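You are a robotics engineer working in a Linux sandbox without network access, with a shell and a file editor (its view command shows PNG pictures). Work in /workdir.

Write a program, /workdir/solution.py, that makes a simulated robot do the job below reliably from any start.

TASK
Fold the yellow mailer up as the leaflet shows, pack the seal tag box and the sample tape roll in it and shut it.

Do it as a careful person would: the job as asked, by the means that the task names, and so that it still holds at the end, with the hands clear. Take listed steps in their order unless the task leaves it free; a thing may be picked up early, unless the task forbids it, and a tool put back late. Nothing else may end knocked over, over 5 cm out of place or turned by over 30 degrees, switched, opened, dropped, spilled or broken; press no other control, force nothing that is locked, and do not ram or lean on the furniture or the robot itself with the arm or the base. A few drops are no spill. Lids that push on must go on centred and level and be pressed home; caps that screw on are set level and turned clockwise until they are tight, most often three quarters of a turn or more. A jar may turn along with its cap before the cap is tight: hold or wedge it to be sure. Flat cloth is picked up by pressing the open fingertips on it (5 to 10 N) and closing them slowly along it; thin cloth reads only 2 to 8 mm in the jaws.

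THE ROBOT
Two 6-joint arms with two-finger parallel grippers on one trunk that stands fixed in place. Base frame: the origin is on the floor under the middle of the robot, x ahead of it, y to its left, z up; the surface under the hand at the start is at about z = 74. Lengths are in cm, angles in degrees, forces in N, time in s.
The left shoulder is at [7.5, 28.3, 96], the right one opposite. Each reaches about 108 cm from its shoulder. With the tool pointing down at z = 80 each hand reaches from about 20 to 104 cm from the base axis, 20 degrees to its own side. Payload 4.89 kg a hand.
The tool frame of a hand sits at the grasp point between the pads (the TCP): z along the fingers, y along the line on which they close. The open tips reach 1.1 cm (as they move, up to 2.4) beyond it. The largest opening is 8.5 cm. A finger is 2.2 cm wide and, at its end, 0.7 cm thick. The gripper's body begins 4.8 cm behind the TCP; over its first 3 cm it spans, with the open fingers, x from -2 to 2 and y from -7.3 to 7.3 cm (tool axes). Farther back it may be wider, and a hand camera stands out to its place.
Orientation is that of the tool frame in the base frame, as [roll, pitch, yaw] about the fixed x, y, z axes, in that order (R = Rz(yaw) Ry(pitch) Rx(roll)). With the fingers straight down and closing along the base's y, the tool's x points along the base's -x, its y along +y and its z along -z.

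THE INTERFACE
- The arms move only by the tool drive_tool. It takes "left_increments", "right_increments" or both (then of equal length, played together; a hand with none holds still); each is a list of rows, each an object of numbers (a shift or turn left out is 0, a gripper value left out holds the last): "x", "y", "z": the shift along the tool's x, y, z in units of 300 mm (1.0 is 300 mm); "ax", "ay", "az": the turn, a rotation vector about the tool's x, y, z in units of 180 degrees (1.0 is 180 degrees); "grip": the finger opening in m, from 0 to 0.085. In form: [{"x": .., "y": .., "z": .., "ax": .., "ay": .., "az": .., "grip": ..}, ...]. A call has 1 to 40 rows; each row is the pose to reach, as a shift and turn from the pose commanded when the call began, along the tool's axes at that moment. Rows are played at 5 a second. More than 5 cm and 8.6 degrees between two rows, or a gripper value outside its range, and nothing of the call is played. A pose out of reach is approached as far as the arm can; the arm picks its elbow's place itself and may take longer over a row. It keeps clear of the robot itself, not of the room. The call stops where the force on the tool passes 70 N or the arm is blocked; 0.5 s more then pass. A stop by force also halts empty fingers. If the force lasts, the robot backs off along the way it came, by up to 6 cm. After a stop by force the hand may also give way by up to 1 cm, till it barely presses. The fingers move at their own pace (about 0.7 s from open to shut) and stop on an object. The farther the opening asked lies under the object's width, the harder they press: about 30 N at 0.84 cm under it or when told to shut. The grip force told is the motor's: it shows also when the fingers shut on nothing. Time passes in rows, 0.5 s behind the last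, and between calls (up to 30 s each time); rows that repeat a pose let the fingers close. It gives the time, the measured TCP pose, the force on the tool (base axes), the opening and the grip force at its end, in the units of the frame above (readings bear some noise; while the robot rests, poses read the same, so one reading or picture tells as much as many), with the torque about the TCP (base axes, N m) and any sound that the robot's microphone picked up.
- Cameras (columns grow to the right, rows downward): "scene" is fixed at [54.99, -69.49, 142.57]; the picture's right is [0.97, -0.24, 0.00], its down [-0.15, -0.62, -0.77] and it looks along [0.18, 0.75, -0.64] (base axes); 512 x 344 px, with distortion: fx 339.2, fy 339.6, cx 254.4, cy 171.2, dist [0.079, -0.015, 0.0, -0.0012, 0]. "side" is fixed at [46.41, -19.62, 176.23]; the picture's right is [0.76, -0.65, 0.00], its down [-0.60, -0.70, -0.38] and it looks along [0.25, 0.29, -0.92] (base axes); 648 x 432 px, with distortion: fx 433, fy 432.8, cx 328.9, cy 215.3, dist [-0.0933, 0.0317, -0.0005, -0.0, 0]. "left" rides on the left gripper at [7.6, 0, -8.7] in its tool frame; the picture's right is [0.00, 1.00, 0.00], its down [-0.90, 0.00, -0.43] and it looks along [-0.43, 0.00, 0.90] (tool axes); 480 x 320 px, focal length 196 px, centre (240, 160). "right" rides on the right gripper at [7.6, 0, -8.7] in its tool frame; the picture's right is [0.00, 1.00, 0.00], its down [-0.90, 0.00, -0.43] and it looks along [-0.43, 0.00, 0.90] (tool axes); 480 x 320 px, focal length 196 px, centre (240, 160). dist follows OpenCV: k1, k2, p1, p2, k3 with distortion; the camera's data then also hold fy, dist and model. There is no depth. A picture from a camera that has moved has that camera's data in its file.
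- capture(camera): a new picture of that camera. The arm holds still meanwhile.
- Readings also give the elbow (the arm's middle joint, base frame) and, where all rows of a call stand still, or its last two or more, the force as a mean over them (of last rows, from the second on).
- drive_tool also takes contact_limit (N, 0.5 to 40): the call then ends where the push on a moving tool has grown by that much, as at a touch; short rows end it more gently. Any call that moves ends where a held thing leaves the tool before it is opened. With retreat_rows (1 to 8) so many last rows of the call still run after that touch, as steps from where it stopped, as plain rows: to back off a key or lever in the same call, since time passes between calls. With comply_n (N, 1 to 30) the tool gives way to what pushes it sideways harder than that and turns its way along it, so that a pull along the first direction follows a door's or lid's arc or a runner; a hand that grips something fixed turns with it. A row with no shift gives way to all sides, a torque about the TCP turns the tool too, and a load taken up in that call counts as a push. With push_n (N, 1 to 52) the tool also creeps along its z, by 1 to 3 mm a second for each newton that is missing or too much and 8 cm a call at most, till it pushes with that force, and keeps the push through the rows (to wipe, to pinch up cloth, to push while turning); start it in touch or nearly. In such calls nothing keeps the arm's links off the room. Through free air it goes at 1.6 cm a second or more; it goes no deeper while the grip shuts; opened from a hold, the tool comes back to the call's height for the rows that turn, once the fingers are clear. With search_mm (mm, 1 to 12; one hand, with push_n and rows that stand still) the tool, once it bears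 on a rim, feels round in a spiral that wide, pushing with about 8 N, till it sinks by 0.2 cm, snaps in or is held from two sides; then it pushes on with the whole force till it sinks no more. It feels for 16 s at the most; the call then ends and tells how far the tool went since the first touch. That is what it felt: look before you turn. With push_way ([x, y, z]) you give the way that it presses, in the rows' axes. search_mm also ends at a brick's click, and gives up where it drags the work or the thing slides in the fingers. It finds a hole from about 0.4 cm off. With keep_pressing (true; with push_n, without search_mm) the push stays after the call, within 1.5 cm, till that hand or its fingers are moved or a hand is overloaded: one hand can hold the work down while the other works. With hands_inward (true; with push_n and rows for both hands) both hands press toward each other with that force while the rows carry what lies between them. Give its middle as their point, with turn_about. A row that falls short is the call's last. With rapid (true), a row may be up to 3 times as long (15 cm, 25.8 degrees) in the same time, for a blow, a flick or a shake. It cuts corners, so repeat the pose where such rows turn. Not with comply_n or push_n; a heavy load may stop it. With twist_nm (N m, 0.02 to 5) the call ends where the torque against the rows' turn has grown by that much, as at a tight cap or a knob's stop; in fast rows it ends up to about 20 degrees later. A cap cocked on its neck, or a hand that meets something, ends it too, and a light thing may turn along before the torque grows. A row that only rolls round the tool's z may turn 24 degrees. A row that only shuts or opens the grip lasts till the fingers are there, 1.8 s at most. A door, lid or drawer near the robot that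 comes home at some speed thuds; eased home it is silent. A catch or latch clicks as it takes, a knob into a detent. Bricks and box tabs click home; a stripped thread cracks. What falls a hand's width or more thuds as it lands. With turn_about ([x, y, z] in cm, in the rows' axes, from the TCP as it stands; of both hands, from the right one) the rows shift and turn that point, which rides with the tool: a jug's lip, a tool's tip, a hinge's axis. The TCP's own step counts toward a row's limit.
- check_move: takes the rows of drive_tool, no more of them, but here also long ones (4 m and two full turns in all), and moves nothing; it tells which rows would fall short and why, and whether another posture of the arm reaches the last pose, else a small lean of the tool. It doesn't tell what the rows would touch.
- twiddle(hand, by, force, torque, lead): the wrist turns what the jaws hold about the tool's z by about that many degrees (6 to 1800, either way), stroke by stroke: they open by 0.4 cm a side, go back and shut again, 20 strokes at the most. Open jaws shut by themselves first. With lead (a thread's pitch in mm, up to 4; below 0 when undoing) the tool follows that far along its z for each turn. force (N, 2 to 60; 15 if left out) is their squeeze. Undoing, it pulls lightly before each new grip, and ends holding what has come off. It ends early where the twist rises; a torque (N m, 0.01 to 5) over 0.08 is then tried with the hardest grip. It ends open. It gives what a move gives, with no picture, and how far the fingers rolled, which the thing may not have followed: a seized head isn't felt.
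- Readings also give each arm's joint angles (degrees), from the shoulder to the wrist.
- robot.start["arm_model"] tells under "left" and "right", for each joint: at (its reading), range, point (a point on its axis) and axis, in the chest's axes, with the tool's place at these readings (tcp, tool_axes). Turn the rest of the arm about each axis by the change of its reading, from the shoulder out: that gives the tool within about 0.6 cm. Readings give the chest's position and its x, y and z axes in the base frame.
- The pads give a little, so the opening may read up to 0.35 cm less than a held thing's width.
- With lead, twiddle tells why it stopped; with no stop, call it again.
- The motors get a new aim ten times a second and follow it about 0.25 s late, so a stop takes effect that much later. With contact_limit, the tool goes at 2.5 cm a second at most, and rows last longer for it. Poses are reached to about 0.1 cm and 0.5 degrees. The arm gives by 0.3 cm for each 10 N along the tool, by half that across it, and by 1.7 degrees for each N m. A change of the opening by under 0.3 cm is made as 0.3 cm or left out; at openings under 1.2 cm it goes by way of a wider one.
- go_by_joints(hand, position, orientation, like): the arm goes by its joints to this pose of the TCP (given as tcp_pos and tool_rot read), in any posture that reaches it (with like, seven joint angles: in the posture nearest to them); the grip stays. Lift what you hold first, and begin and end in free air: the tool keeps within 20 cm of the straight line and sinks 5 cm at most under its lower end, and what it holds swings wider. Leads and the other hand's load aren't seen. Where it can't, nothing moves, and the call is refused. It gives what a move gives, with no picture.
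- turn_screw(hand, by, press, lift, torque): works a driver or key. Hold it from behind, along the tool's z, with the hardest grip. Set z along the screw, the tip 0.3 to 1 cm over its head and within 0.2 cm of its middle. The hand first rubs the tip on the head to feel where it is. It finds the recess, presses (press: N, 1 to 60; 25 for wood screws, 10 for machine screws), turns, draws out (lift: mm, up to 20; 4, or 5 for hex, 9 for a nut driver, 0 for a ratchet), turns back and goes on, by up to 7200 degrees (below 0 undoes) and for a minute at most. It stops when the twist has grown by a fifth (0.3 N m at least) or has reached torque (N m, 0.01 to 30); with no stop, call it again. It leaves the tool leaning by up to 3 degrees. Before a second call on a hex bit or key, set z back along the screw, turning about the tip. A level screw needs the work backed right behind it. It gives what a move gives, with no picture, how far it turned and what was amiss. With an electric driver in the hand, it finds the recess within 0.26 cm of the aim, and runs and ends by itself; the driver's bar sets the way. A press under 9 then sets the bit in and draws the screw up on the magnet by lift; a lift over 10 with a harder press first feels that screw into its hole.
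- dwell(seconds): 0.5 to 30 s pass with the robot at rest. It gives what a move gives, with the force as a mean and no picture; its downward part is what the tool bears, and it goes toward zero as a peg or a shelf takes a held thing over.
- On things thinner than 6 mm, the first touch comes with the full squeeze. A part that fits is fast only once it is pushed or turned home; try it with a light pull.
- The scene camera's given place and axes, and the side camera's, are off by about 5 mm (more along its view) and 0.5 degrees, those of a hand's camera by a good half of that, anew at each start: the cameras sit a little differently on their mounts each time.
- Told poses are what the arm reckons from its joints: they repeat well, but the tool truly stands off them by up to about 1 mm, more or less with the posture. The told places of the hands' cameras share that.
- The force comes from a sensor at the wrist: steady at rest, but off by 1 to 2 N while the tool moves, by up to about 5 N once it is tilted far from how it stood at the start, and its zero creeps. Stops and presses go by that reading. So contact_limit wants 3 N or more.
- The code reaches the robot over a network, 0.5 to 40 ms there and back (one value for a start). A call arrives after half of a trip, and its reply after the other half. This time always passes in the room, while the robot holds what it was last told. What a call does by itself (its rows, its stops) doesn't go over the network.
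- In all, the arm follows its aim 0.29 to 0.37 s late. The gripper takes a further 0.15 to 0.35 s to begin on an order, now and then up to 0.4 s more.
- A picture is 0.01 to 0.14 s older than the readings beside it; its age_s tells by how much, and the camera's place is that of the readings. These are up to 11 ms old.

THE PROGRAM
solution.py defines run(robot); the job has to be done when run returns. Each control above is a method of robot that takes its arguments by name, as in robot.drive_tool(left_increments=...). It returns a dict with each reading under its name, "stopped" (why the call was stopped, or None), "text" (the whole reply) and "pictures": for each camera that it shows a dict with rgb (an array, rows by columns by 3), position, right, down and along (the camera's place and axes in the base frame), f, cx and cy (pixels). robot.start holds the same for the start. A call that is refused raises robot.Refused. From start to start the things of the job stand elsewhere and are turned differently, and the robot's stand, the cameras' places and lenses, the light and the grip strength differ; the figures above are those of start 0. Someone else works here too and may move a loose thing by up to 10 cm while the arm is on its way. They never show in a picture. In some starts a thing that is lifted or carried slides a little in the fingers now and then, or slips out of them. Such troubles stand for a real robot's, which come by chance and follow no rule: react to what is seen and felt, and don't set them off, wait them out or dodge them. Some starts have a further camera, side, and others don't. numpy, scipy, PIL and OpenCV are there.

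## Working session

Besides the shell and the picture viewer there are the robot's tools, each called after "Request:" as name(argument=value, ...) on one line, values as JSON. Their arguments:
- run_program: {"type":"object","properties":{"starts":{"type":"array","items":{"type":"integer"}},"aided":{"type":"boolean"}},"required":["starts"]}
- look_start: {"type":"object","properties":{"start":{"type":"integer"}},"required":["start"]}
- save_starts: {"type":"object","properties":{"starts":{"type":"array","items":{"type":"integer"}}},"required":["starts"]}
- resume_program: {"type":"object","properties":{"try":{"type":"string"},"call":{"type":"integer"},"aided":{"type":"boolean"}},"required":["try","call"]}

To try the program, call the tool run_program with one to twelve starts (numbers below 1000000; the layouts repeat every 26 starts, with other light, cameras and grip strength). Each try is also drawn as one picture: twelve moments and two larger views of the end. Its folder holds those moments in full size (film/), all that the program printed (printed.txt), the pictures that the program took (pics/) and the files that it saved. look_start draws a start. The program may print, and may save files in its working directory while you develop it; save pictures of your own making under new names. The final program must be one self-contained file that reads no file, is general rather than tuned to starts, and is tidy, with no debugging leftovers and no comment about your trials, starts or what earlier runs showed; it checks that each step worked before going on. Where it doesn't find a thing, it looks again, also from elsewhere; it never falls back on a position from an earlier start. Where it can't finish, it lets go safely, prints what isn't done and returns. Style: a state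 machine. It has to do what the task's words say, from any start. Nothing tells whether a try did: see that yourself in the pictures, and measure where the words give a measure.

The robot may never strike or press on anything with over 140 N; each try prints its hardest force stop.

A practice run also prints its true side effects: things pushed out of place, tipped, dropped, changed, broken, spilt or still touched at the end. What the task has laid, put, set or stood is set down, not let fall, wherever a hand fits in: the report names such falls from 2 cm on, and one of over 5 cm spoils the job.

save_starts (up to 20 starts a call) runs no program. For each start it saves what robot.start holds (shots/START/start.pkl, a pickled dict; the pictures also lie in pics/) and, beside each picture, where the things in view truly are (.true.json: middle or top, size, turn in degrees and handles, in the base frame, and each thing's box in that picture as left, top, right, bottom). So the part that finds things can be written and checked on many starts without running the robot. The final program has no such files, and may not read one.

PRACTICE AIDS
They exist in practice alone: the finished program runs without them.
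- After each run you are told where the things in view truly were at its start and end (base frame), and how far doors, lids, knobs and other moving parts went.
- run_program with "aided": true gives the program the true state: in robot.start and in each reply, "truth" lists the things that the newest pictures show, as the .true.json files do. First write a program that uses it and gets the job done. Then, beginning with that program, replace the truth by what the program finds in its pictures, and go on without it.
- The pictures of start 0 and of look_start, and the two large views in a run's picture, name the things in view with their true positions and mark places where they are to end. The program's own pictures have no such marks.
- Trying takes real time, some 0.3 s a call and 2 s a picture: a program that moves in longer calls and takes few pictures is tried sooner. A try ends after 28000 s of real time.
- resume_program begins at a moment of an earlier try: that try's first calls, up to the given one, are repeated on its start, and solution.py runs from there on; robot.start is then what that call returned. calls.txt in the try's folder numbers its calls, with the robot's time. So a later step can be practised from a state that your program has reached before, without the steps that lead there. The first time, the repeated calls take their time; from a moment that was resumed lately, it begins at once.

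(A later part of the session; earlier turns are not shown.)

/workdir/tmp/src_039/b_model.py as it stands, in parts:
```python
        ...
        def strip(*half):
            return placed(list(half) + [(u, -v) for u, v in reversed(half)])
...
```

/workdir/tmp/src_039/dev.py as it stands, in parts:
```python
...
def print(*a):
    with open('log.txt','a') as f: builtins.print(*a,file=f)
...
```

Request:
run_program(starts=[0,1,4,12,2,3], aided=true)

```text
start 0: the program ran to its end; ended at 685 s after 323 calls; force stops 1, the hardest at 78 N; side effects: none; picture: runs/039_start0/film.png
truly, at the start (base frame, cm): yellow mailer middle [67.0, 7.3, 74.1], turned -107.0 degrees; seal tag box middle [75.3, 41.8, 74.8], turned -149.0 degrees; yellow mailer inside top [67.4, 7.2, 74.3], turned -107.0 degrees; sample tape roll middle [71.8, -32.8, 74.9], turned -80.0 degrees; yellow mailer right inner wall middle [61.6, -11.0, 74.1], turned to -0.0 degrees (shut 90.0, open 0.0); yellow mailer right wall top middle [62.5, -7.8, 74.1], turned to -0.0 degrees (shut 90.0, open 0.0); yellow mailer right front ear middle [56.1, -1.2, 74.1], turned to -0.0 degrees (shut 90.0, open 0.0); yellow mailer right outer wall middle [63.5, -4.6, 74.1], turned to -0.0 degrees (shut 90.0, open 0.0); yellow mailer left front ear middle [62.5, 20.4, 74.1], turned to -0.0 degrees (shut 90.0, open 0.0); yellow mailer right back ear middle [71.6, -5.7, 74.1], turned to 0.0 degrees (shut 90.0, open 0.0); yellow mailer left inner wall middle [72.5, 25.6, 74.1], turned to -0.0 degrees (shut 90.0, open 0.0); yellow mailer left wall top middle [71.5, 22.5, 74.1], turned to -0.0 degrees (shut 90.0, open 0.0); yellow mailer left outer wall middle [70.6, 19.2, 74.1],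 turned to -0.0 degrees (shut 90.0, open 0.0); yellow mailer front wall middle [59.2, 9.7, 74.1], turned to 0.0 degrees (shut 90.0, open 0.0); yellow mailer right lid wing middle [79.7, -7.3, 74.1], turned to 0.0 degrees (shut 90.0, open 0.0); yellow mailer back wall middle [74.9, 5.0, 74.1], turned to -0.0 degrees (shut 90.0, open 0.0)
truly, at the end (base frame, cm): yellow mailer middle [55.8, 0.0, 74.1], turned -89.0 degrees; seal tag box middle [75.3, 41.8, 74.8], turned -149.0 degrees; yellow mailer inside top [56.2, 0.0, 74.3], turned -89.0 degrees; sample tape roll middle [71.8, -32.8, 74.9], turned -80.0 degrees; yellow mailer tuck flap middle [61.2, 0.1, 92.9], turned to 0.2 degrees (shut 90.0, open 0.0); yellow mailer left lid wing middle [61.0, 10.5, 85.2], turned to 0.1 degrees (shut 90.0, open 0.0); yellow mailer right lid wing middle [61.2, -10.4, 85.3], turned to 0.0 degrees (shut 90.0, open 0.0); yellow mailer lid middle [61.1, 0.1, 85.2], turned to 0.0 degrees (shut 90.0, open 0.0); yellow mailer right wall top middle [55.9, -9.0, 80.3], turned to 82.9 degrees (shut 90.0, open 0.0); yellow mailer left back ear middle [60.5, 11.3, 77.1], turned to 7.4 degrees (shut 90.0, open 0.0); yellow mailer right inner wall middle [55.9, -8.6, 77.4], turned to 96.3 degrees (shut 90.0, open 0.0); yellow mailer right outer wall middle [55.9, -9.3, 77.2], turned to 89.6 degrees (shut 90.0, open 0.0); yellow mailer right front ear middle [53.0, -9.0, 77.1], turned to 89.4 degrees (shut 90.0, open 0.0); yellow mailer left front ear middle [50.5, 11.2, 77.1], turned to 0.0 degrees (shut 90.0, open 0.0); yellow mailer back wall middle [61.0, 0.1, 77.2], turned to 89.1 degrees (shut 90.0, open 0.0); yellow mailer left outer wall middle [55.6, 12.4, 74.2], turned to 0.4 degrees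 (shut 90.0, open 0.0)
truly, parts that move: yellow mailer right inner wall turns from 90 (shut) to 0 (open) degrees: -0 at the start, -0 to 109.5 on the way, 96.3 at the end; yellow mailer right wall top turns from 90 (shut) to 0 (open) degrees: -0 at the start, -0 to 97.7 on the way, 82.9 at the end; yellow mailer right front ear turns from 90 (shut) to 0 (open) degrees: -0 at the start, -0.1 to 152.8 on the way, 89.4 at the end; yellow mailer right outer wall turns from 90 (shut) to 0 (open) degrees: -0 at the start, -0 to 90.4 on the way, 89.6 at the end; yellow mailer left front ear turns from 90 (shut) to 0 (open) degrees: -0 at the start, -0 to -0 on the way, 0 at the end; yellow mailer right back ear turns from 90 (shut) to 0 (open) degrees: 0 at the start, -69.1 to 146.4 on the way, 89.4 at the end; yellow mailer left inner wall turns from 90 (shut) to 0 (open) degrees: -0 at the start, -0.4 to 1 on the way, -0.3 at the end; yellow mailer left wall top turns from 90 (shut) to 0 (open) degrees: -0 at the start, -0.7 to 7.7 on the way, -0.7 at the end

start 1: the program ran to its end; ended at 878 s after 422 calls; force stops 0; side effects: none; picture: runs/039_start1/film.png
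truly, at the start (base frame, cm): yellow mailer middle [68.1, 4.6, 74.1], turned -41.0 degrees; seal tag box middle [61.6, 48.3, 74.8], turned 116.0 degrees; yellow mailer inside top [68.3, 4.9, 74.3], turned -41.0 degrees; sample tape roll middle [65.3, -21.6, 74.9], turned 56.0 degrees; yellow mailer front wall middle [62.7, -1.6, 74.1], turned to 0.0 degrees (shut 90.0, open 0.0); yellow mailer left inner wall middle [53.7, 17.1, 74.1], turned to -0.0 degrees (shut 90.0, open 0.0); yellow mailer left lid wing middle [70.9, 23.7, 74.1], turned to 0.0 degrees (shut 90.0, open 0.0); yellow mailer right front ear middle [71.3, -8.9, 74.1], turned to -0.0 degrees (shut 90.0, open 0.0); yellow mailer left back ear middle [64.9, 18.0, 74.1], turned to 0.0 degrees (shut 90.0, open 0.0); yellow mailer left wall top middle [56.2, 14.9, 74.1], turned to -0.0 degrees (shut 90.0, open 0.0); yellow mailer left front ear middle [54.3, 5.9, 74.1], turned to -0.0 degrees (shut 90.0, open 0.0); yellow mailer left outer wall middle [58.7, 12.7, 74.1], turned to -0.0 degrees (shut 90.0, open 0.0); yellow mailer right outer wall middle [77.4, -3.6, 74.1], turned to -0.0 degrees (shut 90.0, open 0.0); yellow mailer right wall top middle [80.0, -5.8, 74.1], turned to -0.0 degrees (shut 90.0, open 0.0); yellow mailer right inner wall middle [82.5, -8.0, 74.1], turned to -0.0 degrees (shut 90.0, open 0.0); yellow mailer lid middle [78.7, 16.8, 74.1], turned to -0.0 degrees (shut 90.0, open 0.0)
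truly, at the end (base frame, cm): yellow mailer right wall top middle [61.6, -8.5, 80.3], turned to 85.5 degrees (shut 90.0, open 0.0); yellow mailer left wall top middle [61.3, 9.6, 80.3], turned to 86.6 degrees (shut 90.0, open 0.0); yellow mailer right outer wall middle [61.6, -8.8, 77.2], turned to 89.6 degrees (shut 90.0, open 0.0); yellow mailer left lid wing middle [61.4, 8.8, 77.8], turned to 89.2 degrees (shut 90.0, open 0.0); yellow mailer left outer wall middle [61.3, 9.9, 77.2], turned to 89.6 degrees (shut 90.0, open 0.0); yellow mailer right inner wall middle [61.6, -8.1, 77.3], turned to 93.8 degrees (shut 90.0, open 0.0); yellow mailer left inner wall middle [61.3, 9.2, 77.3], turned to 92.7 degrees (shut 90.0, open 0.0); yellow mailer lid middle [61.5, 0.5, 80.0], turned to 91.5 degrees (shut 90.0, open 0.0); yellow mailer back wall middle [66.5, 0.6, 77.2], turned to 91.2 degrees (shut 90.0, open 0.0); yellow mailer front wall middle [56.2, 0.5, 77.2], turned to 89.2 degrees (shut 90.0, open 0.0)
truly, parts that move: yellow mailer front wall turns from 90 (shut) to 0 (open) degrees: 0 at the start, 0 to 101.1 on the way, 89.2 at the end; yellow mailer left inner wall turns from 90 (shut) to 0 (open) degrees: -0 at the start, -0 to 109.3 on the way, 92.7 at the end; yellow mailer left lid wing turns from 90 (shut) to 0 (open) degrees: 0 at the start, 0 to 162.7 on the way, 89.2 at the end; yellow mailer right front ear turns from 90 (shut) to 0 (open) degrees: -0 at the start, -0 to 152.3 on the way, 89.4 at the end; yellow mailer left back ear turns from 90 (shut) to 0 (open) degrees: 0 at the start, -70 to 142.9 on the way, 89.5 at the end; yellow mailer left wall top turns from 90 (shut) to 0 (open) degrees: -0 at the start, -0.2 to 98.1 on the way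, 86.6 at the end; yellow mailer left front ear turns from 90 (shut) to 0 (open) degrees: -0 at the start, -0 to 154.8 on the way, 89.4 at the end; yellow mailer left outer wall turns from 90 (shut) to 0 (open) degrees: -0 at the start, -0 to 90.4 on the way, 89.6 at the end

start 4: the program ran to its end; ended at 703 s after 342 calls; force stops 0; side effects: none; picture: runs/039_start4/film.png
truly, at the start (base frame, cm): yellow mailer middle [83.9, -5.9, 74.1], turned 145.0 degrees; seal tag box middle [82.4, 17.3, 74.8], turned -120.0 degrees; yellow mailer inside top [83.7, -6.2, 74.3], turned 145.0 degrees; sample tape roll middle [81.6, -37.2, 74.9], turned -123.0 degrees; yellow mailer tuck flap middle [70.1, -25.4, 74.1], turned to -0.0 degrees (shut 90.0, open 0.0); yellow mailer right inner wall middle [68.3, 5.2, 74.1], turned to -0.0 degrees (shut 90.0, open 0.0); yellow mailer lid middle [74.5, -19.1, 74.1], turned to -0.0 degrees (shut 90.0, open 0.0); yellow mailer right lid wing middle [66.0, -13.1, 74.1], turned to 0.0 degrees (shut 90.0, open 0.0); yellow mailer right wall top middle [71.0, 3.3, 74.1], turned to -0.0 degrees (shut 90.0, open 0.0); yellow mailer right front ear middle [79.4, 7.2, 74.1], turned to -0.0 degrees (shut 90.0, open 0.0); yellow mailer right outer wall middle [73.8, 1.3, 74.1], turned to -0.0 degrees (shut 90.0, open 0.0); yellow mailer left lid wing middle [83.0, -25.1, 74.1], turned to 0.0 degrees (shut 90.0, open 0.0); yellow mailer back wall middle [79.2, -12.6, 74.1], turned to -0.0 degrees (shut 90.0, open 0.0); yellow mailer right back ear middle [70.1, -5.9, 74.1], turned to 0.0 degrees (shut 90.0, open 0.0); yellow mailer left back ear middle [88.4, -18.9, 74.1], turned to 0.0 degrees (shut 90.0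, open 0.0); yellow mailer front wall middle [88.6, 0.8, 74.1], turned to 0.0 degrees (shut 90.0, open 0.0)
truly, at the end (base frame, cm): yellow mailer left wall top middle [71.8, 8.5, 80.3], turned to 85.5 degrees (shut 90.0, open 0.0); yellow mailer right wall top middle [71.8, -9.5, 80.3], turned to 86.2 degrees (shut 90.0, open 0.0); yellow mailer left outer wall middle [71.8, 8.8, 77.2], turned to 89.6 degrees (shut 90.0, open 0.0); yellow mailer right outer wall middle [71.8, -9.9, 77.2], turned to 89.6 degrees (shut 90.0, open 0.0); yellow mailer right lid wing middle [71.9, -8.8, 77.8], turned to 89.3 degrees (shut 90.0, open 0.0); yellow mailer left inner wall middle [71.8, 8.1, 77.3], turned to 93.8 degrees (shut 90.0, open 0.0); yellow mailer lid middle [71.8, -0.5, 80.0], turned to 91.4 degrees (shut 90.0, open 0.0); yellow mailer back wall middle [76.9, -0.5, 77.2], turned to 91.3 degrees (shut 90.0, open 0.0); yellow mailer front wall middle [66.6, -0.5, 77.2], turned to 89.2 degrees (shut 90.0, open 0.0)
truly, parts that move: yellow mailer tuck flap turns from 90 (shut) to 0 (open) degrees: -0 at the start, -0 to 114 on the way, 88.2 at the end; yellow mailer right inner wall turns from 90 (shut) to 0 (open) degrees: -0 at the start, -0 to 109.7 on the way, 93.1 at the end; yellow mailer lid turns from 90 (shut) to 0 (open) degrees: -0 at the start, -9.6 to 91.4 on the way, 91.4 at the end; yellow mailer right lid wing turns from 90 (shut) to 0 (open) degrees: 0 at the start, -0.2 to 163 on the way, 89.3 at the end; yellow mailer right wall top turns from 90 (shut) to 0 (open) degrees: -0 at the start, -0 to 97.8 on the way, 86.2 at the end; yellow mailer right front ear turns from 90 (shut) to 0 (open) degrees: -0 at the start, -0 to 154.5 on the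 way, 89.4 at the end; yellow mailer right outer wall turns from 90 (shut) to 0 (open) degrees: -0 at the start, -0 to 90.4 on the way, 89.6 at the end; yellow mailer left lid wing turns from 90 (shut) to 0 (open) degrees: 0 at the start, 0 to 164 on the way, 90 at the end

start 12: the program ran to its end; ended at 640 s after 306 calls; force stops 0; side effects: none; picture: runs/039_start12/film.png
truly, at the start (base frame, cm): yellow mailer middle [78.4, -12.4, 74.1], turned -121.0 degrees; seal tag box middle [81.1, 35.4, 74.8], turned -113.0 degrees; yellow mailer inside top [78.7, -12.6, 74.3], turned -121.0 degrees; sample tape roll middle [79.1, -41.1, 74.9], turned -161.0 degrees; yellow mailer right inner wall middle [68.5, -28.7, 74.1], turned to -0.0 degrees (shut 90.0, open 0.0); yellow mailer right wall top middle [70.2, -25.9, 74.1], turned to -0.0 degrees (shut 90.0, open 0.0); yellow mailer right outer wall middle [72.0, -23.0, 74.1], turned to -0.0 degrees (shut 90.0, open 0.0); yellow mailer right back ear middle [79.5, -26.1, 74.1], turned to 0.0 degrees (shut 90.0, open 0.0); yellow mailer right front ear middle [65.7, -17.8, 74.1], turned to -0.0 degrees (shut 90.0, open 0.0); yellow mailer right lid wing middle [86.9, -29.7, 74.1], turned to 0.0 degrees (shut 90.0, open 0.0); yellow mailer back wall middle [85.4, -16.6, 74.1], turned to -0.0 degrees (shut 90.0, open 0.0); yellow mailer left front ear middle [77.3, 1.4, 74.1], turned to -0.0 degrees (shut 90.0, open 0.0); yellow mailer front wall middle [71.4, -8.1, 74.1], turned to 0.0 degrees (shut 90.0, open 0.0); yellow mailer lid middle [92.3, -20.7, 74.1], turned to -0.0 degrees (shut 90.0, open 0.0); yellow mailer tuck flap middle [98.9, -24.7, 74.1], turned to -0.0 degrees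 (shut 90.0, open 0.0); yellow mailer left outer wall middle [84.8, -1.7, 74.1], turned to -0.0 degrees (shut 90.0, open 0.0)
truly, at the end (base frame, cm): yellow mailer right wall top middle [71.9, -9.1, 80.3], turned to 81.2 degrees (shut 90.0, open 0.0); yellow mailer left wall top middle [71.8, 8.9, 80.3], turned to 81.0 degrees (shut 90.0, open 0.0); yellow mailer right outer wall middle [71.9, -9.5, 77.2], turned to 89.6 degrees (shut 90.0, open 0.0); yellow mailer left outer wall middle [71.8, 9.2, 77.2], turned to 89.6 degrees (shut 90.0, open 0.0); yellow mailer right lid wing middle [72.0, -8.3, 77.8], turned to 89.8 degrees (shut 90.0, open 0.0); yellow mailer right inner wall middle [71.9, -8.8, 77.4], turned to 98.0 degrees (shut 90.0, open 0.0); yellow mailer left inner wall middle [71.8, 8.5, 77.4], turned to 98.3 degrees (shut 90.0, open 0.0); yellow mailer lid middle [71.9, -0.1, 80.0], turned to 91.4 degrees (shut 90.0, open 0.0); yellow mailer back wall middle [76.9, -0.1, 77.2], turned to 91.3 degrees (shut 90.0, open 0.0); yellow mailer tuck flap middle [67.0, -0.1, 77.1], turned to 88.2 degrees (shut 90.0, open 0.0); yellow mailer front wall middle [66.7, -0.1, 77.2], turned to 89.2 degrees (shut 90.0, open 0.0); mailer leaflet middle [114.4, 10.1, 87.3], turned -74.0 degrees
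truly, parts that move: yellow mailer right inner wall turns from 90 (shut) to 0 (open) degrees: -0 at the start, -0 to 110.4 on the way, 98 at the end; yellow mailer right wall top turns from 90 (shut) to 0 (open) degrees: -0 at the start, -0 to 97.8 on the way, 81.2 at the end; yellow mailer right outer wall turns from 90 (shut) to 0 (open) degrees: -0 at the start, -0 to 90.4 on the way, 89.6 at the end; yellow mailer right back ear turns from 90 (shut) to 0 (open) degrees: 0 at the start, -68.9 to 146.6 on the way, 89.5 at the end; yellow mailer right front ear turns from 90 (shut) to 0 (open) degrees: -0 at the start, -0 to 153.1 on the way, 89.4 at the end; yellow mailer right lid wing turns from 90 (shut) to 0 (open) degrees: 0 at the start, 0 to 163.8 on the way, 89.8 at the end; yellow mailer back wall turns from 90 (shut) to 0 (open) degrees: -0 at the start, -0 to 159.6 on the way, 91.3 at the end; yellow mailer left front ear turns from 90 (shut) to 0 (open) degrees: -0 at the start, -0 to 153.8 on the way, 89.5 at the end

start 2: the program ran to its end; ended at 686 s after 339 calls; force stops 0; side effects: none; picture: runs/039_start2/film.png
truly, at the start (base frame, cm): yellow mailer middle [76.5, -6.3, 74.1], turned -15.0 degrees; seal tag box middle [66.7, 21.6, 74.8], turned 174.0 degrees; yellow mailer inside top [76.6, -5.9, 74.3], turned -15.0 degrees; sample tape roll middle [76.9, -40.6, 74.9], turned -96.0 degrees; yellow mailer left lid wing middle [70.7, 12.1, 74.1], turned to 0.0 degrees (shut 90.0, open 0.0); yellow mailer left inner wall middle [58.1, -1.2, 74.1], turned to -0.0 degrees (shut 90.0, open 0.0); yellow mailer left back ear middle [67.8, 4.5, 74.1], turned to 0.0 degrees (shut 90.0, open 0.0); yellow mailer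 left wall top middle [61.3, -2.1, 74.1], turned to -0.0 degrees (shut 90.0, open 0.0); yellow mailer left outer wall middle [64.5, -3.0, 74.1], turned to -0.0 degrees (shut 90.0, open 0.0); yellow mailer lid middle [80.8, 9.4, 74.1], turned to -0.0 degrees (shut 90.0, open 0.0); yellow mailer tuck flap middle [82.8, 16.8, 74.1], turned to -0.0 degrees (shut 90.0, open 0.0); yellow mailer back wall middle [78.7, 1.6, 74.1], turned to -0.0 degrees (shut 90.0, open 0.0); yellow mailer left front ear middle [63.5, -11.1, 74.1], turned to -0.0 degrees (shut 90.0, open 0.0); yellow mailer front wall middle [74.3, -14.2, 74.1], turned to 0.0 degrees (shut 90.0, open 0.0); yellow mailer right front ear middle [85.2, -17.0, 74.1], turned to -0.0 degrees (shut 90.0, open 0.0)
truly, at the end (base frame, cm): yellow mailer middle [66.3, -0.1, 74.1], turned -88.0 degrees; yellow mailer right wall top middle [66.6, -9.1, 80.3], turned to 81.9 degrees (shut 90.0, open 0.0); yellow mailer left wall top middle [66.0, 8.9, 80.3], turned to 81.5 degrees (shut 90.0, open 0.0); yellow mailer right outer wall middle [66.6, -9.5, 77.2], turned to 89.6 degrees (shut 90.0, open 0.0); yellow mailer left outer wall middle [66.0, 9.2, 77.2], turned to 89.6 degrees (shut 90.0, open 0.0); yellow mailer right inner wall middle [66.6, -8.8, 77.4], turned to 97.4 degrees (shut 90.0, open 0.0); yellow mailer left lid wing middle [66.2, 8.0, 77.8], turned to 90.8 degrees (shut 90.0, open 0.0); yellow mailer left inner wall middle [66.0, 8.5, 77.4], turned to 97.7 degrees (shut 90.0, open 0.0); yellow mailer lid middle [66.3, -0.1, 80.0], turned to 91.4 degrees (shut 90.0, open 0.0); yellow mailer back wall middle [71.4, 0.0, 77.2], turned to 91.2 degrees (shut 90.0, open 0.0); yellow mailer tuck flap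 middle [61.4, -0.3, 77.1], turned to 88.2 degrees (shut 90.0, open 0.0); yellow mailer front wall middle [61.1, -0.3, 77.2], turned to 89.2 degrees (shut 90.0, open 0.0)
truly, parts that move: yellow mailer left lid wing turns from 90 (shut) to 0 (open) degrees: 0 at the start, 0 to 165.5 on the way, 90.8 at the end; yellow mailer left inner wall turns from 90 (shut) to 0 (open) degrees: -0 at the start, -0 to 110 on the way, 97.7 at the end; yellow mailer left back ear turns from 90 (shut) to 0 (open) degrees: 0 at the start, -70.9 to 141 on the way, 89.5 at the end; yellow mailer left wall top turns from 90 (shut) to 0 (open) degrees: -0 at the start, -0.2 to 98 on the way, 81.5 at the end; yellow mailer left outer wall turns from 90 (shut) to 0 (open) degrees: -0 at the start, -0 to 90.4 on the way, 89.6 at the end; yellow mailer lid turns from 90 (shut) to 0 (open) degrees: -0 at the start, -9.5 to 91.4 on the way, 91.4 at the end; yellow mailer tuck flap turns from 90 (shut) to 0 (open) degrees: -0 at the start, -0 to 112.5 on the way, 88.2 at the end; yellow mailer back wall turns from 90 (shut) to 0 (open) degrees: -0 at the start, -0 to 160.2 on the way, 91.2 at the end

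start 3: the program ran to its end; ended at 590 s after 284 calls; force stops 0; side effects: none; picture: runs/039_start3/film.png
truly, at the start (base frame, cm): yellow mailer middle [73.3, -8.9, 74.1], turned -78.0 degrees; seal tag box middle [73.0, 28.2, 74.8], turned -47.0 degrees; yellow mailer inside top [73.7, -8.9, 74.3], turned -78.0 degrees; sample tape roll middle [68.5, -37.7, 74.9], turned -151.0 degrees; yellow mailer right inner wall middle [77.1, -27.6, 74.1], turned to -0.0 degrees (shut 90.0, open 0.0); yellow mailer left inner wall middle [69.4, 9.8, 74.1], turned to -0.0 degrees (shut 90.0, open 0.0); yellow mailer right wall top middle [76.4, -24.4, 74.1], turned to -0.0 degrees (shut 90.0, open 0.0); yellow mailer left wall top middle [70.1, 6.5, 74.1], turned to -0.0 degrees (shut 90.0, open 0.0); yellow mailer left front ear middle [63.1, 0.5, 74.1], turned to -0.0 degrees (shut 90.0, open 0.0); yellow mailer right front ear middle [67.6, -21.6, 74.1], turned to -0.0 degrees (shut 90.0, open 0.0); yellow mailer right outer wall middle [75.8, -21.1, 74.1], turned to -0.0 degrees (shut 90.0, open 0.0); yellow mailer left outer wall middle [70.8, 3.2, 74.1], turned to -0.0 degrees (shut 90.0, open 0.0); yellow mailer right back ear middle [83.4, -18.3, 74.1], turned to 0.0 degrees (shut 90.0, open 0.0); yellow mailer left back ear middle [78.9, 3.7, 74.1], turned to 0.0 degrees (shut 90.0, open 0.0); yellow mailer front wall middle [65.3, -10.6, 74.1], turned to 0.0 degrees (shut 90.0, open 0.0); yellow mailer right lid wing middle [91.3, -15.9, 74.1], turned to 0.0 degrees (shut 90.0, open 0.0)
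truly, at the end (base frame, cm): yellow mailer middle [60.9, -0.2, 74.1], turned -90.0 degrees; seal tag box middle [73.3, 35.0, 74.8], turned 0.0 degrees; yellow mailer inside top [61.3, -0.2, 74.3], turned -90.0 degrees; sample tape roll middle [68.5, -37.7, 74.9], turned -151.0 degrees; yellow mailer tuck flap middle [66.2, -0.1, 92.9], turned to 1.0 degrees (shut 90.0, open 0.0); yellow mailer right lid wing middle [66.2, -10.6, 85.2], turned to 0.0 degrees (shut 90.0, open 0.0); yellow mailer left lid wing middle [66.2, 10.3, 85.2], turned to 0.2 degrees (shut 90.0, open 0.0); yellow mailer lid middle [66.2, -0.1, 85.2], turned to 0.8 degrees (shut 90.0, open 0.0); yellow mailer right wall top middle [60.9, -9.2, 80.3], turned to 80.6 degrees (shut 90.0, open 0.0); yellow mailer right inner wall middle [60.9, -8.8, 77.4], turned to 98.6 degrees (shut 90.0, open 0.0); yellow mailer left back ear middle [64.2, 10.2, 77.1], turned to 53.0 degrees (shut 90.0, open 0.0); yellow mailer right outer wall middle [60.9, -9.5, 77.2], turned to 89.6 degrees (shut 90.0, open 0.0); yellow mailer right front ear middle [58.0, -9.2, 77.1], turned to 89.4 degrees (shut 90.0, open 0.0); yellow mailer left front ear middle [57.9, 9.1, 77.1], turned to 83.8 degrees (shut 90.0, open 0.0); yellow mailer left inner wall middle [60.8, 17.9, 76.7], turned to 0.2 degrees (shut 90.0, open 0.0); yellow mailer back wall middle [66.1, -0.1, 77.2], turned to 88.6 degrees (shut 90.0, open 0.0)
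truly, parts that move: yellow mailer right inner wall turns from 90 (shut) to 0 (open) degrees: -0 at the start, -0 to 110.9 on the way, 98.6 at the end; yellow mailer left inner wall turns from 90 (shut) to 0 (open) degrees: -0 at the start, -0 to 0.2 on the way, 0.2 at the end; yellow mailer right wall top turns from 90 (shut) to 0 (open) degrees: -0 at the start, -0 to 97.7 on the way, 80.6 at the end; yellow mailer left wall top turns from 90 (shut) to 0 (open) degrees: -0 at the start, -0.2 to 44.3 on the way, 44.2 at the end; yellow mailer left front ear turns from 90 (shut) to 0 (open) degrees: -0 at the start, -0 to 153.6 on the way, 83.8 at the end; yellow mailer right front ear turns from 90 (shut) to 0 (open) degrees: -0 at the start, -0 to 154 on the way, 89.4 at the end; yellow mailer right outer wall turns from 90 (shut) to 0 (open) degrees: -0 at the start, -0 to 90.4 on the way, 89.6 at the end; yellow mailer left outer wall turns from 90 (shut) to 0 (open) degrees: -0 at the start, -0 to 0.9 on the way, 0.2 at the end
```

```bash
cd /workdir
cat > lgs <<'E'
#!/usr/bin/env python3
import sys,re,glob
for pat in sys.argv[1:]:
  for d in sorted(glob.glob('/workdir/runs/'+pat)):
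    out=[]
    for l in open(d+'/log.txt'):
        l=l.strip()
        if l.startswith('=='):
            w=l.split()
            if w[1]!='survey': out.append(w[1]+(w[2] if w[2] in('1','-1') else ''))
        elif l.startswith('*'):
            m=re.match(r'\*(\d+) \w+ (0\.\d+)',l)
            if m and float(m.group(2))<.9: out.append('[look%s %s]'%m.groups())
        elif l.startswith('STOP'):
            if 'as much as was asked' not in l: out.append('[STOP %s]'%re.sub(r'stopped in |; the comm.*','',l[5:])[:70])
        elif l.startswith('#'):
            if 'click' not in l and 'stops so far' not in l and 'joints allow' not in l: out.append('[%s]'%re.sub(r'out of reach, approached as far as the arm can: ','',l[2:])[:130])
        elif re.match(r'\w+: |Not done|The ',l): out.append('<%s>'%l[:90])
    print(d.split('/')[-1],' '.join(out)); print()
E
chmod +x lgs; ./lgs '039_*'
```

```text
039_start0 turn turn calibrate crease walls overfold [STOP row 5 (left hand): the held thing left the tool] ears-1 <ears: the mailer cannot be made out> recover [look12 0.87] ears1 <ears: the left hand missed its hold> recover place walls ears1 roll_end1 [right hand row 21 (row 21: the arm would meet the robot's body; short by 1.9 cm and 5.0 degrees)] place [STOP row 5 (left hand): the force on the tool passed its limit at 78 N (the] <place: stopped in row 5 (left hand): the force on the tool passed its limit at 78 N (the r> recover roll_end1 [right hand row 21 (row 21: the arm would meet the robot's body; short by 1.9 cm and 5.0 degrees)] roll_end-1 [left hand row 21 (row 21: the arm would meet the robot's body; short by 0.3 cm and 1.0 degrees)] roll_end-1 roll_end-1 roll_end-1 <Not done: folding, packing and shutting the mailer, as the step "roll_end" did not work.>

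039_start1 park park turn turn calibrate crease walls overfold [STOP row 5 (left hand): the held thing left the tool] ears-1 ears1 roll_end1 [right hand row 21 (row 21: the arm would meet the robot's body; short by 1.8 cm and 5.0 degrees)] roll_end1 <roll_end: a hand fell short of its pose> recover roll_end-1 <roll_end: the right hand met something> recover roll_end-1 [left hand row 23 (row 23: the arm would meet the robot's body; short by 1.9 cm and 5.0 degrees)] roll_end-1 <roll_end: a hand fell short of its pose> recover square pack make_room pack <pack: a hand fell short of its pose> recover pack wing1 wing-1 tuck lid lid lid lid <Not done: shutting the mailer, as the step "lid" did not work.>

039_start12 turn calibrate crease walls overfold [STOP row 5 (left hand): the held thing left the tool] ears-1 ears1 roll_end1 roll_end-1 pack make_room pack wing1 wing-1 tuck lid lid lid <The mailer is folded, packed and shut.>

039_start2 park turn turn turn calibrate crease walls overfold [STOP row 5 (left hand): the held thing left the tool] ears-1 ears1 roll_end1 roll_end-1 [STOP row 11 (left hand): the held thing left the tool] pack make_room pack wing1 wing-1 tuck lid lid <The mailer is folded, packed and shut.>

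039_start3 park turn turn calibrate crease walls overfold [STOP row 5 (left hand): the held thing left the tool] ears-1 ears1 roll_end1 roll_end-1 roll_end-1 roll_end-1 roll_end-1 roll_end-1 <Not done: folding, packing and shutting the mailer, as the step "roll_end" did not work.>

039_start4 park park turn turn turn turn calibrate crease walls overfold [STOP row 5 (left hand): the held thing left the tool] ears-1 ears1 roll_end1 roll_end-1 pack make_room pack wing1 wing-1 tuck lid <The mailer is folded, packed and shut.>
```

```bash
cd /workdir && F='s/ [lr]iw=9[2-8] [lr]ow=90 [lr]wt=8[0-7]//g'; ./lg 039_start0 150 | sed -e "$F" | awk '/== ears -1/{p=1} p' | head -42; echo; ./lg 039_start3 150 | sed -e "$F" | awk '/== ears -1/{p=1} p' | grep -v -e pinched -e upright | head -36
```

```text
== ears -1 t=183 c=81
 pinched 0.28 L[ 0 -0 -0] R [ 1 1 -2]
 front upright d[0.03 0.06] -0.2 t1 bw=90 fw=90 rbe=-36 L[ 0 -0 -0] R [-0 -0 1]
 ear over d[ 3.85 -0.65] 1.1 t2 bw=105 fw=93 lbe=39 lid=-1 low=-10 lwt=8 row=2 L[-31 15 14] R [ 26 -16 0]
 ear over d[3.21 0.09] -0.3 t3 bw=94 fw=90 lbe=8 low=-1 L[ 0 -0 -0] R [ 0 -0 1]
ears: the mailer cannot be made out
== recover t=228 c=98
*12 seen 0.87 back=87 front=74 lbe=86 lfe=86 (60.9 -4.6 -85.9) d[ 0.18 -0.08] 0.2 bw=88 fw=51 lbe=8 rbe=-32 
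== ears 1 t=242 c=106
 pinched 0.00 L[-1 0 0] R [-1 -0 0]
ears: the left hand missed its hold
== recover t=253 c=109
*13 seen 0.95 back=85 front=38 rbe=-25 rfe=0 (61.8 -5.2 -88.5) d[-0.02 -0.06] 0.0 bw=87 lbe=8 rbe=-32 
== place t=264 c=116
*14 seen 0.95 back=84 front=39 (60.2 -0.3 -90.0) d[-0.02 -0.04] -0.0 bw=86 lbe=8 rbe=-32 
== walls t=276 c=124
*15 seen 0.97 back=84 front=39 (60.2 -0.3 -89.8) d[-0.06 -0.03] -0.3 bw=86 fw=40 lbe=8 rbe=-32 
 front up d[-0.04 0.02] -0.2 bw=86 fw=102 L[-5 -7 35] R [ 0 -2 -3]
*16 seen 0.95 back=84 front=53 (60.3 -0.4 -90.0) d[-0.04 -0.06] 0.1 bw=86 lbe=8 rbe=-32 
== ears 1 t=311 c=142
 pinched 0.28 L[-1 1 9] R [-0 0 -0]
 front upright d[ 0.03 -0.05] 0.1 fw=91 L[-0 -1 4] R [-0 0 -0]
 ear over d[-0.13 0.04] 0.6 bw=80 rbe=146 L[-0 -0 4] R [ 1 1 -2]
 ear over d[-0.07 -0.04] -0.2 rbe=80 rfe=153 L[-1 -2 5] R [ 2 2 -1]
*17 seen 0.97 back=79 front=89 rbe=86 rfe=100 (60.3 -0.4 -90.2) d[-0.12 -0.05] 0.1 bw=80 fw=91 lbe=8 rbe=80 rfe=84 
*18 seen 0.95 back=78 front=48 (59.6 -0.3 -90.1) d[-0.01 -0.07] 0.2 bw=80 lbe=8 rbe=80 rfe=84 
== roll_end 1 t=367 c=166
 pinched 0.32 L[-0 5 14] R [-0 0 -0]
 front upright d[ 0.06 -0.06] 0.2 bw=82 rfe=84 L[ 1 -4 12] R [ 0 1 -0]
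 back pushed d[-0.03 0.13] 0.0 t2 bw=93 lid=4 L[-1 1 9] R [0 1 1]
 back free d[-0 0.1] -0.1 t2 lid=1 L[ 0 -1 9] R [-1 0 -0]
 lift d[-0.11 0.12] 0.4 t2 bw=86 rfe=87 row=13 L[-1 -1 8] R [1 1 0]
 in d[-0.09 0.12] 0.4 t2 L[-1 -1 8] R [ 0 1 -0]
 pinch 0.4 25.1 d[-0.09 0.12] 0.4 t2 rbe=89 L[-1 -1 7] R [ 2 1 -1]
 free d[-0.09 0.12] 0.4 t2 rbe=80 L[-1 -0 8] R [-0 0 -1]
*19 seen 0.95 back=86 front=90 ro=0 (56.0 0.4 -90.1) d[ 0.31 -0.07] 0.3 t2 bw=85 fw=93 lbe=8 rbe=80 rfe=87 
*20 seen 0.93 back=83 front=51 (55.3 0.5 -90.3) d[ 0.1 -0.08] 0.5 bw=84 lbe=8 rbe=80 rfe=84 
== place t=439 c=199
 STOP row 5 (left hand): the force on the tool passed its limit at 78 N 
place: row 5 (left hand): the force on the tool passed its limit at 78 N 
== recover t=446 c=202
*21 seen 0.94 back=83 front=50 (57.2 0.2 -90.0) d[ 0.06 -0.15] 0.0 lbe=8 rbe=80 rfe=84 row=8 

== ears -1 t=200 c=93
 ear over d[1.45 0.41] -6.5 t3 fw=96 lbe=96 L[-29 5 2] R [24 -6 8]
 ear over d[ 0.14 -0 ] 0.0 bw=91 fw=91 lbe=53 lfe=154 L[-4 -0 1] R [ 1 -1 6]
*13 seen 0.96 back=91 front=88 lbe=86 lfe=86 (65.0 -0.3 -88.8) d[ 0.1 -0.17] 0.1 bw=91 fw=91 lfe=84 rbe=-37 
*14 seen 0.97 back=89 front=47 (65.1 -0.4 -88.8) d[ 0 -0.03] 0.0 bw=89 lbe=53 lfe=84 lwt=1 rbe=-37 
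== ears 1 t=256 c=117
 ear over d[-0.02 0.02] 0.2 bw=83 rbe=146 L[-1 0 2] R [ 1 -1 4]
 ear over d[-0.03 -0.04] -0.0 rbe=80 rfe=154 L[-2 -1 2] R [1 0 3]
*15 seen 0.97 back=82 front=90 rbe=86 rfe=86 (65.1 -0.4 -88.8) d[-0.01 0.04] 0.1 bw=83 fw=91 lbe=53 lfe=84 lwt=1 rbe=80 rfe=84 
*16 seen 0.97 back=83 front=47 (65.1 -0.4 -88.9) d[ 0.07 -0 ] 0.1 bw=83 lbe=53 lfe=84 lwt=1 rbe=80 rfe=84 
== roll_end 1 t=312 c=141
 back pushed d[ 0.1 -0 ] 0.2 t1 bw=93 lid=4 L[-1 -1 0] R [ 0 1 -0]
 back free d[0.08 0.04] -0.1 lid=1 L[-1 -0 1] R [-0 1 0]
 lift d[0.04 0.05] 0.2 bw=86 rbe=89 rfe=89 riw=4 row=89 rwt=5 L[-1 0 2] R [0 1 1]
 in d[0.06 0.09] 0.2 riw=54 rwt=98 L[-1 1 2] R [-2 1 2]
 pinch 0.9 31.1 d[ 0.1 -0.01] 0.0 t1 riw=111 rwt=69 L[-0 -2 3] R [-1 4 -2]
 down 1.71 d[0.06 0.01] 0.4 L[ 1 -0 1] R [ 0 3 31]
 pinch 0.9 34.1 d[0.1 0.03] 0.3 L[ 0 -1 4] R [-3 3 1]
 # heard: click
 down 1.67 d[0.06 0.01] 0.4 riw=100 rwt=80 L[1 0 1] R [-1 -1 42]
 free d[0.08 0.03] 0.3 bw=89 riw=98 L[-1 -1 2] R [-1 1 0]
*17 seen 0.97 lid=0 tuck=0 ro=90 (60.8 -0.0 -89.9) d[ 0.06 -0.02] 0.1 bw=89 fw=91 lbe=53 lfe=84 lwt=1 rfe=90 riw=98 
*18 seen 0.96 lid=0 tuck=0 (60.7 -0.1 -90.2) d[-0.01 0.03] 0.2 bw=89 lbe=53 lfe=84 rbe=89 rfe=90 
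== roll_end -1 t=394 c=182
 lift d[0.08 0.09] 0.0 riw=100 L[-1 -0 0] R [-1 1 1]
 in d[0.07 0.08] 0.1 lwt=40 L[0 0 0] R [-0 1 1]
 pinch 0.3 33.1 d[0.03 0.11] -0.3 lbe=89 L[ 1 -1 -0] R [-1 2 3]
 free d[0.09 0.1 ] -0.1 lbe=53 L[-0 -1 -0] R [-1 1 1]
*19 seen 0.97 lid=0 tuck=1 lo=0 (60.7 -0.3 -90.0) d[-0.17 0.14] -0.1 bw=88 fw=90 lbe=53 lfe=84 rbe=90 riw=100 row=90 rwt=81 
*20 seen 0.94 lid=-1 tuck=2 (60.7 -0.2 -90.2) d[-0.03 0.12] 0.2 lbe=53 lfe=84 rbe=89 rfe=90 
== roll_end -1 t=442 c=207
 lift d[-0 0.08] 0.0 L[-1 -0 0] R [-0 2 1]
 in d[-0 0.08] 0.0 lwt=42 L[-1 0 -0] R [-0 1 1]
 pinch 0.3 32.9 d[-0 0.16] 0.0 lbe=89 L[ 0 -0 -0] R [-1 2 3]
 free d[0.02 0.11] 0.3 lbe=53 L[-0 1 0] R [-1 1 1]
*21 seen 0.96 lid=-1 tuck=2 lo=15 (60.7 -0.1 -90.1) d[-0.13 0.18] 0.4 bw=89 fw=90 lbe=53 lfe=84 rbe=90 riw=100 row=90 rwt=81 
```

```bash
cd /workdir && F='s/ [lr]iw=9[2-8] [lr]ow=90 [lr]wt=8[0-7]//g; s/ [lr][bf]e=[89].//g'; ./lg 039_start1 140 | sed -e "$F" | awk '/== square/{p=1} p' | grep -v -e pinched -e upright -e 'wing'| tail -42 | head -60; grep -h -e 'seen.*lid=[6-9][0-9]' runs/039_start{12,2,4}/log.txt | cut -c1-110; grep -h -A1 -e ' down 1' runs/039_*/log.txt | grep -v -e '^--' -e free | sed -e 's/d\[[^]]*\]//' | cut -c1-100 | tr -s ' ' | head -30
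```

```text
 sample tape roll 0.83 [33.97 7.47] L[-0 0 1] R [-0 -1 -1]
== pack t=631 c=290
 grip 5.48 19.5 L[0 0 0] R [-1 -0 -1]
 set down 0.00 L[-0 0 0] R [1 0 2]
*28 seen 0.97 lid=0 tuck=0 (61.5 0.3 -89.6) d[ 0.3 -0.04] -0.4 liw=91 low=90 lwt=88 riw=93 rwt=86 
 sample tape roll 0.78 [1.34 0.19] L[-1 0 1] R [ 0 -0 -1]
== make_room t=656 c=305
*29 seen 0.97 lid=0 tuck=0 (61.6 0.3 -89.5) d[ 0.29 -0.02] -0.2 liw=91 low=90 lwt=88 
 sample tape roll 0.76 [4.39 0.16] L[-0 0 1] R [ 0 -1 -1]
 seal tag box 0.94 [-48.51 0.68] L[-0 0 1] R [ 0 -1 -1]
== pack t=669 c=314
pack: a hand fell short of its pose
== recover t=675 c=316
*30 seen 0.97 lid=0 tuck=0 (61.6 0.3 -89.5) d[ 0.29 -0.1 ] -0.2 liw=91 low=90 lwt=88 
 sample tape roll 0.77 [4.42 0.11] L[-0 0 0] R [-0 0 -1]
 seal tag box 0.90 [-48.57 0.55] L[-0 0 0] R [-0 0 -1]
== pack t=684 c=323
 grip 4.52 18.8 L[-1 -0 1] R [-1 0 -0]
 STOP row 18 (left hand): the force on the tool changed by as much as was asked; the commanded 
 set down 0.13 L[-1 0 1] R [-0 -0 -0]
*32 seen 0.97 lid=0 tuck=0 (61.6 0.2 -89.5) d[ 0.24 -0.03] -0.1 liw=91 low=90 lwt=88 
 sample tape roll 0.81 [4.55 0.14] L[0 0 0] R [ 0 -1 -1]
 seal tag box 0.92 [-2.44 0.21] L[0 0 0] R [ 0 -1 -1]
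*33 seen 0.96 lid=-1 tuck=0 rw=88 (61.6 0.5 -89.3) d[ 0.26 -0.07] 0.3 lid=-1 riw=93 rlw=89 row=90 rwt=86 
*34 seen 0.96 lid=-1 tuck=-1 lw=88 (61.5 0.6 -89.4) d[ 0.24 -0.03] 0.0 lid=-1 liw=92 llw=89 low=90 lwt=87 riw=94 rlw=89 row=90
== tuck t=768 c=366
 tuck over d[0.04 0.01] 0.4 bw=86 lid=-9 llw=89 tf=105 L[-3 3 1] R [-2 -0 1]
*35 seen 0.96 lid=-1 tuck=53 (61.6 0.8 -89.1) d[ 0.21 -0.05] 0.0 lid=-1 liw=93 llw=89 low=90 lwt=87 riw=94 rlw=89 row=90 rwt=8
== lid t=802 c=382
 lid 42 d[ 0.21 -0.05] 0.0 bw=91 lid=33 tf=114 L[-1 0 1] R [ 0 -1 6]
 lid 70 d[0.22 0.35] 0.0 lid=64 tf=112 L[-0 0 1] R [-0 -0 4]
 down d[ 0.24 -0.12] -0.4 lid=87 tf=92 L[-1 0 1] R [-1 2 5]
 pressed d[ 0.27 -0.15] -0.4 lid=91 tf=88 L[-0 0 0] R [ 1 -1 3]
*36 seen 0.93 lid=72 tuck=87 (61.5 0.6 -89.3) d[ 0.05 -0.02] 0.2 lid=91 liw=93 llw=89 low=90 lwt=87 riw=94 rlw=8
== lid t=838 c=400
 pressed d[ 0.05 -0.01] 0.1 L[-1 0 0] R [ 0 -1 1]
*37 seen 0.93 lid=72 tuck=88 (61.5 0.6 -89.4) d[ 0.08 -0.07] 0.3 lid=92 liw=93 llw=89 low=90 lwt=87 riw=94 rlw=8
== lid t=853 c=409
 pressed d[ 0.08 -0.06] 0.2 L[-0 0 0] R [-0 -1 1]
*38 seen 0.93 lid=73 tuck=87 (61.4 0.6 -89.3) d[ 0.05 -0.01] 0.2 lid=92 liw=93 llw=89 low=90 lwt=87 riw=94 rlw=8
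== lid t=869 c=418
Not done: shutting the mailer, as the step "lid" did not work.
*26 seen 0.96 lid=83 tuck=89 (71.8 -0.1 -89.8) d[-0.03  0.02] 0.1 lbe=90 lfe=90 lid=91 liw=98 llw=90 low=90 lw
*27 seen 0.97 lid=83 tuck=89 (71.8 -0.1 -89.9) d[-0.01  0.03] 0.2 lbe=90 lfe=90 lid=91 liw=98 llw=90 low=90 lw
*28 seen 0.96 lid=95 tuck=89 (71.8 -0.0 -89.8) d[0.08 0.02] 0.1 lbe=90 lfe=90 lid=91 liw=98 llw=90 low=90 lwt=
*30 seen 0.96 lid=83 tuck=89 (66.3 -0.1 -88.3) d[-0.   -0.01] 0.2 lbe=90 lfe=89 liw=98 llw=91 low=90 lwt=82 rb
*31 seen 0.95 lid=95 tuck=89 (66.3 -0.2 -88.4) d[-0.06 -0.04] 0.2 lbe=90 lfe=89 liw=98 llw=91 low=90 lwt=82 rb
*33 seen 0.95 lid=85 tuck=89 (71.8 -0.6 -90.1) d[-0.05  0.05] 0.1 lbe=90 lfe=89 liw=94 llw=90 low=90 lwt=86 rb
 down 1.86 0.1 riw=100 rwt=80 L [-1. -2. 2.] R [ 5. -3. 32.]
 # heard: click
 down 1.91 0.2 liw=100 lwt=80 L [-2. -1. 34.] R [ 3. -3. 1.]
 # heard: click
 down 1.82 0.3 L [4. 1. 2.] R [ 3. -0. 34.]
 pinch 0.9 30.7 -0.1 t1 L [ 2. -1. 4.] R [-0. 2. 2.]
 down 1.76 0.3 L [3. 1. 2.] R [ 2. -2. 44.]
 pinch 0.9 27.2 0.3 L [3. 0. 3.] R [0. 1. 2.]
 down 1.65 0.3 riw=109 rwt=71 L [3. 1. 2.] R [ 1. -5. 48.]
 # heard: click
 down 1.92 -0.3 t1 liw=108 lwt=72 L [-2. -4. 34.] R [1. 0. 3.]
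 pinch 0.9 39.7 -0.1 liw=104 lwt=76 L [-1. 1. 0.] R [ 2. -2. 4.]
 down 1.92 -0.4 t1 liw=100 lwt=80 L [-3. -4. 43.] R [0. 1. 3.]
 down 1.71 0.4 L [ 1. -0. 1.] R [ 0. 3. 31.]
 pinch 0.9 34.1 0.3 L [ 0. -1. 4.] R [-3. 3. 1.]
 down 1.67 0.4 riw=100 rwt=80 L [1. 0. 1.] R [-1. -1. 42.]
 down 1.99 0.2 riw=107 rwt=74 L [4. 1. 0.] R [-0. 0. 32.]
 pinch 1.0 32.8 -0.0 riw=103 rwt=78 L [ 5. -0. 1.] R [-3. 3. -0.]
 down 1.80 0.2 riw=93 rwt=88 L [5. 2. 0.] R [ 1. -4. 40.]
 down 1.94 -0.0 liw=107 lwt=73 L [-0. 0. 31.] R [ 2. -2. 1.]
 pinch 1.0 32.7 -0.3 liw=102 lwt=78 L [ 2. 2. -0.] R [ 1. -0. 2.]
 down 1.86 -0.3 liw=94 lwt=86 L [-3. -2. 40.] R [1. 2. 1.]
```

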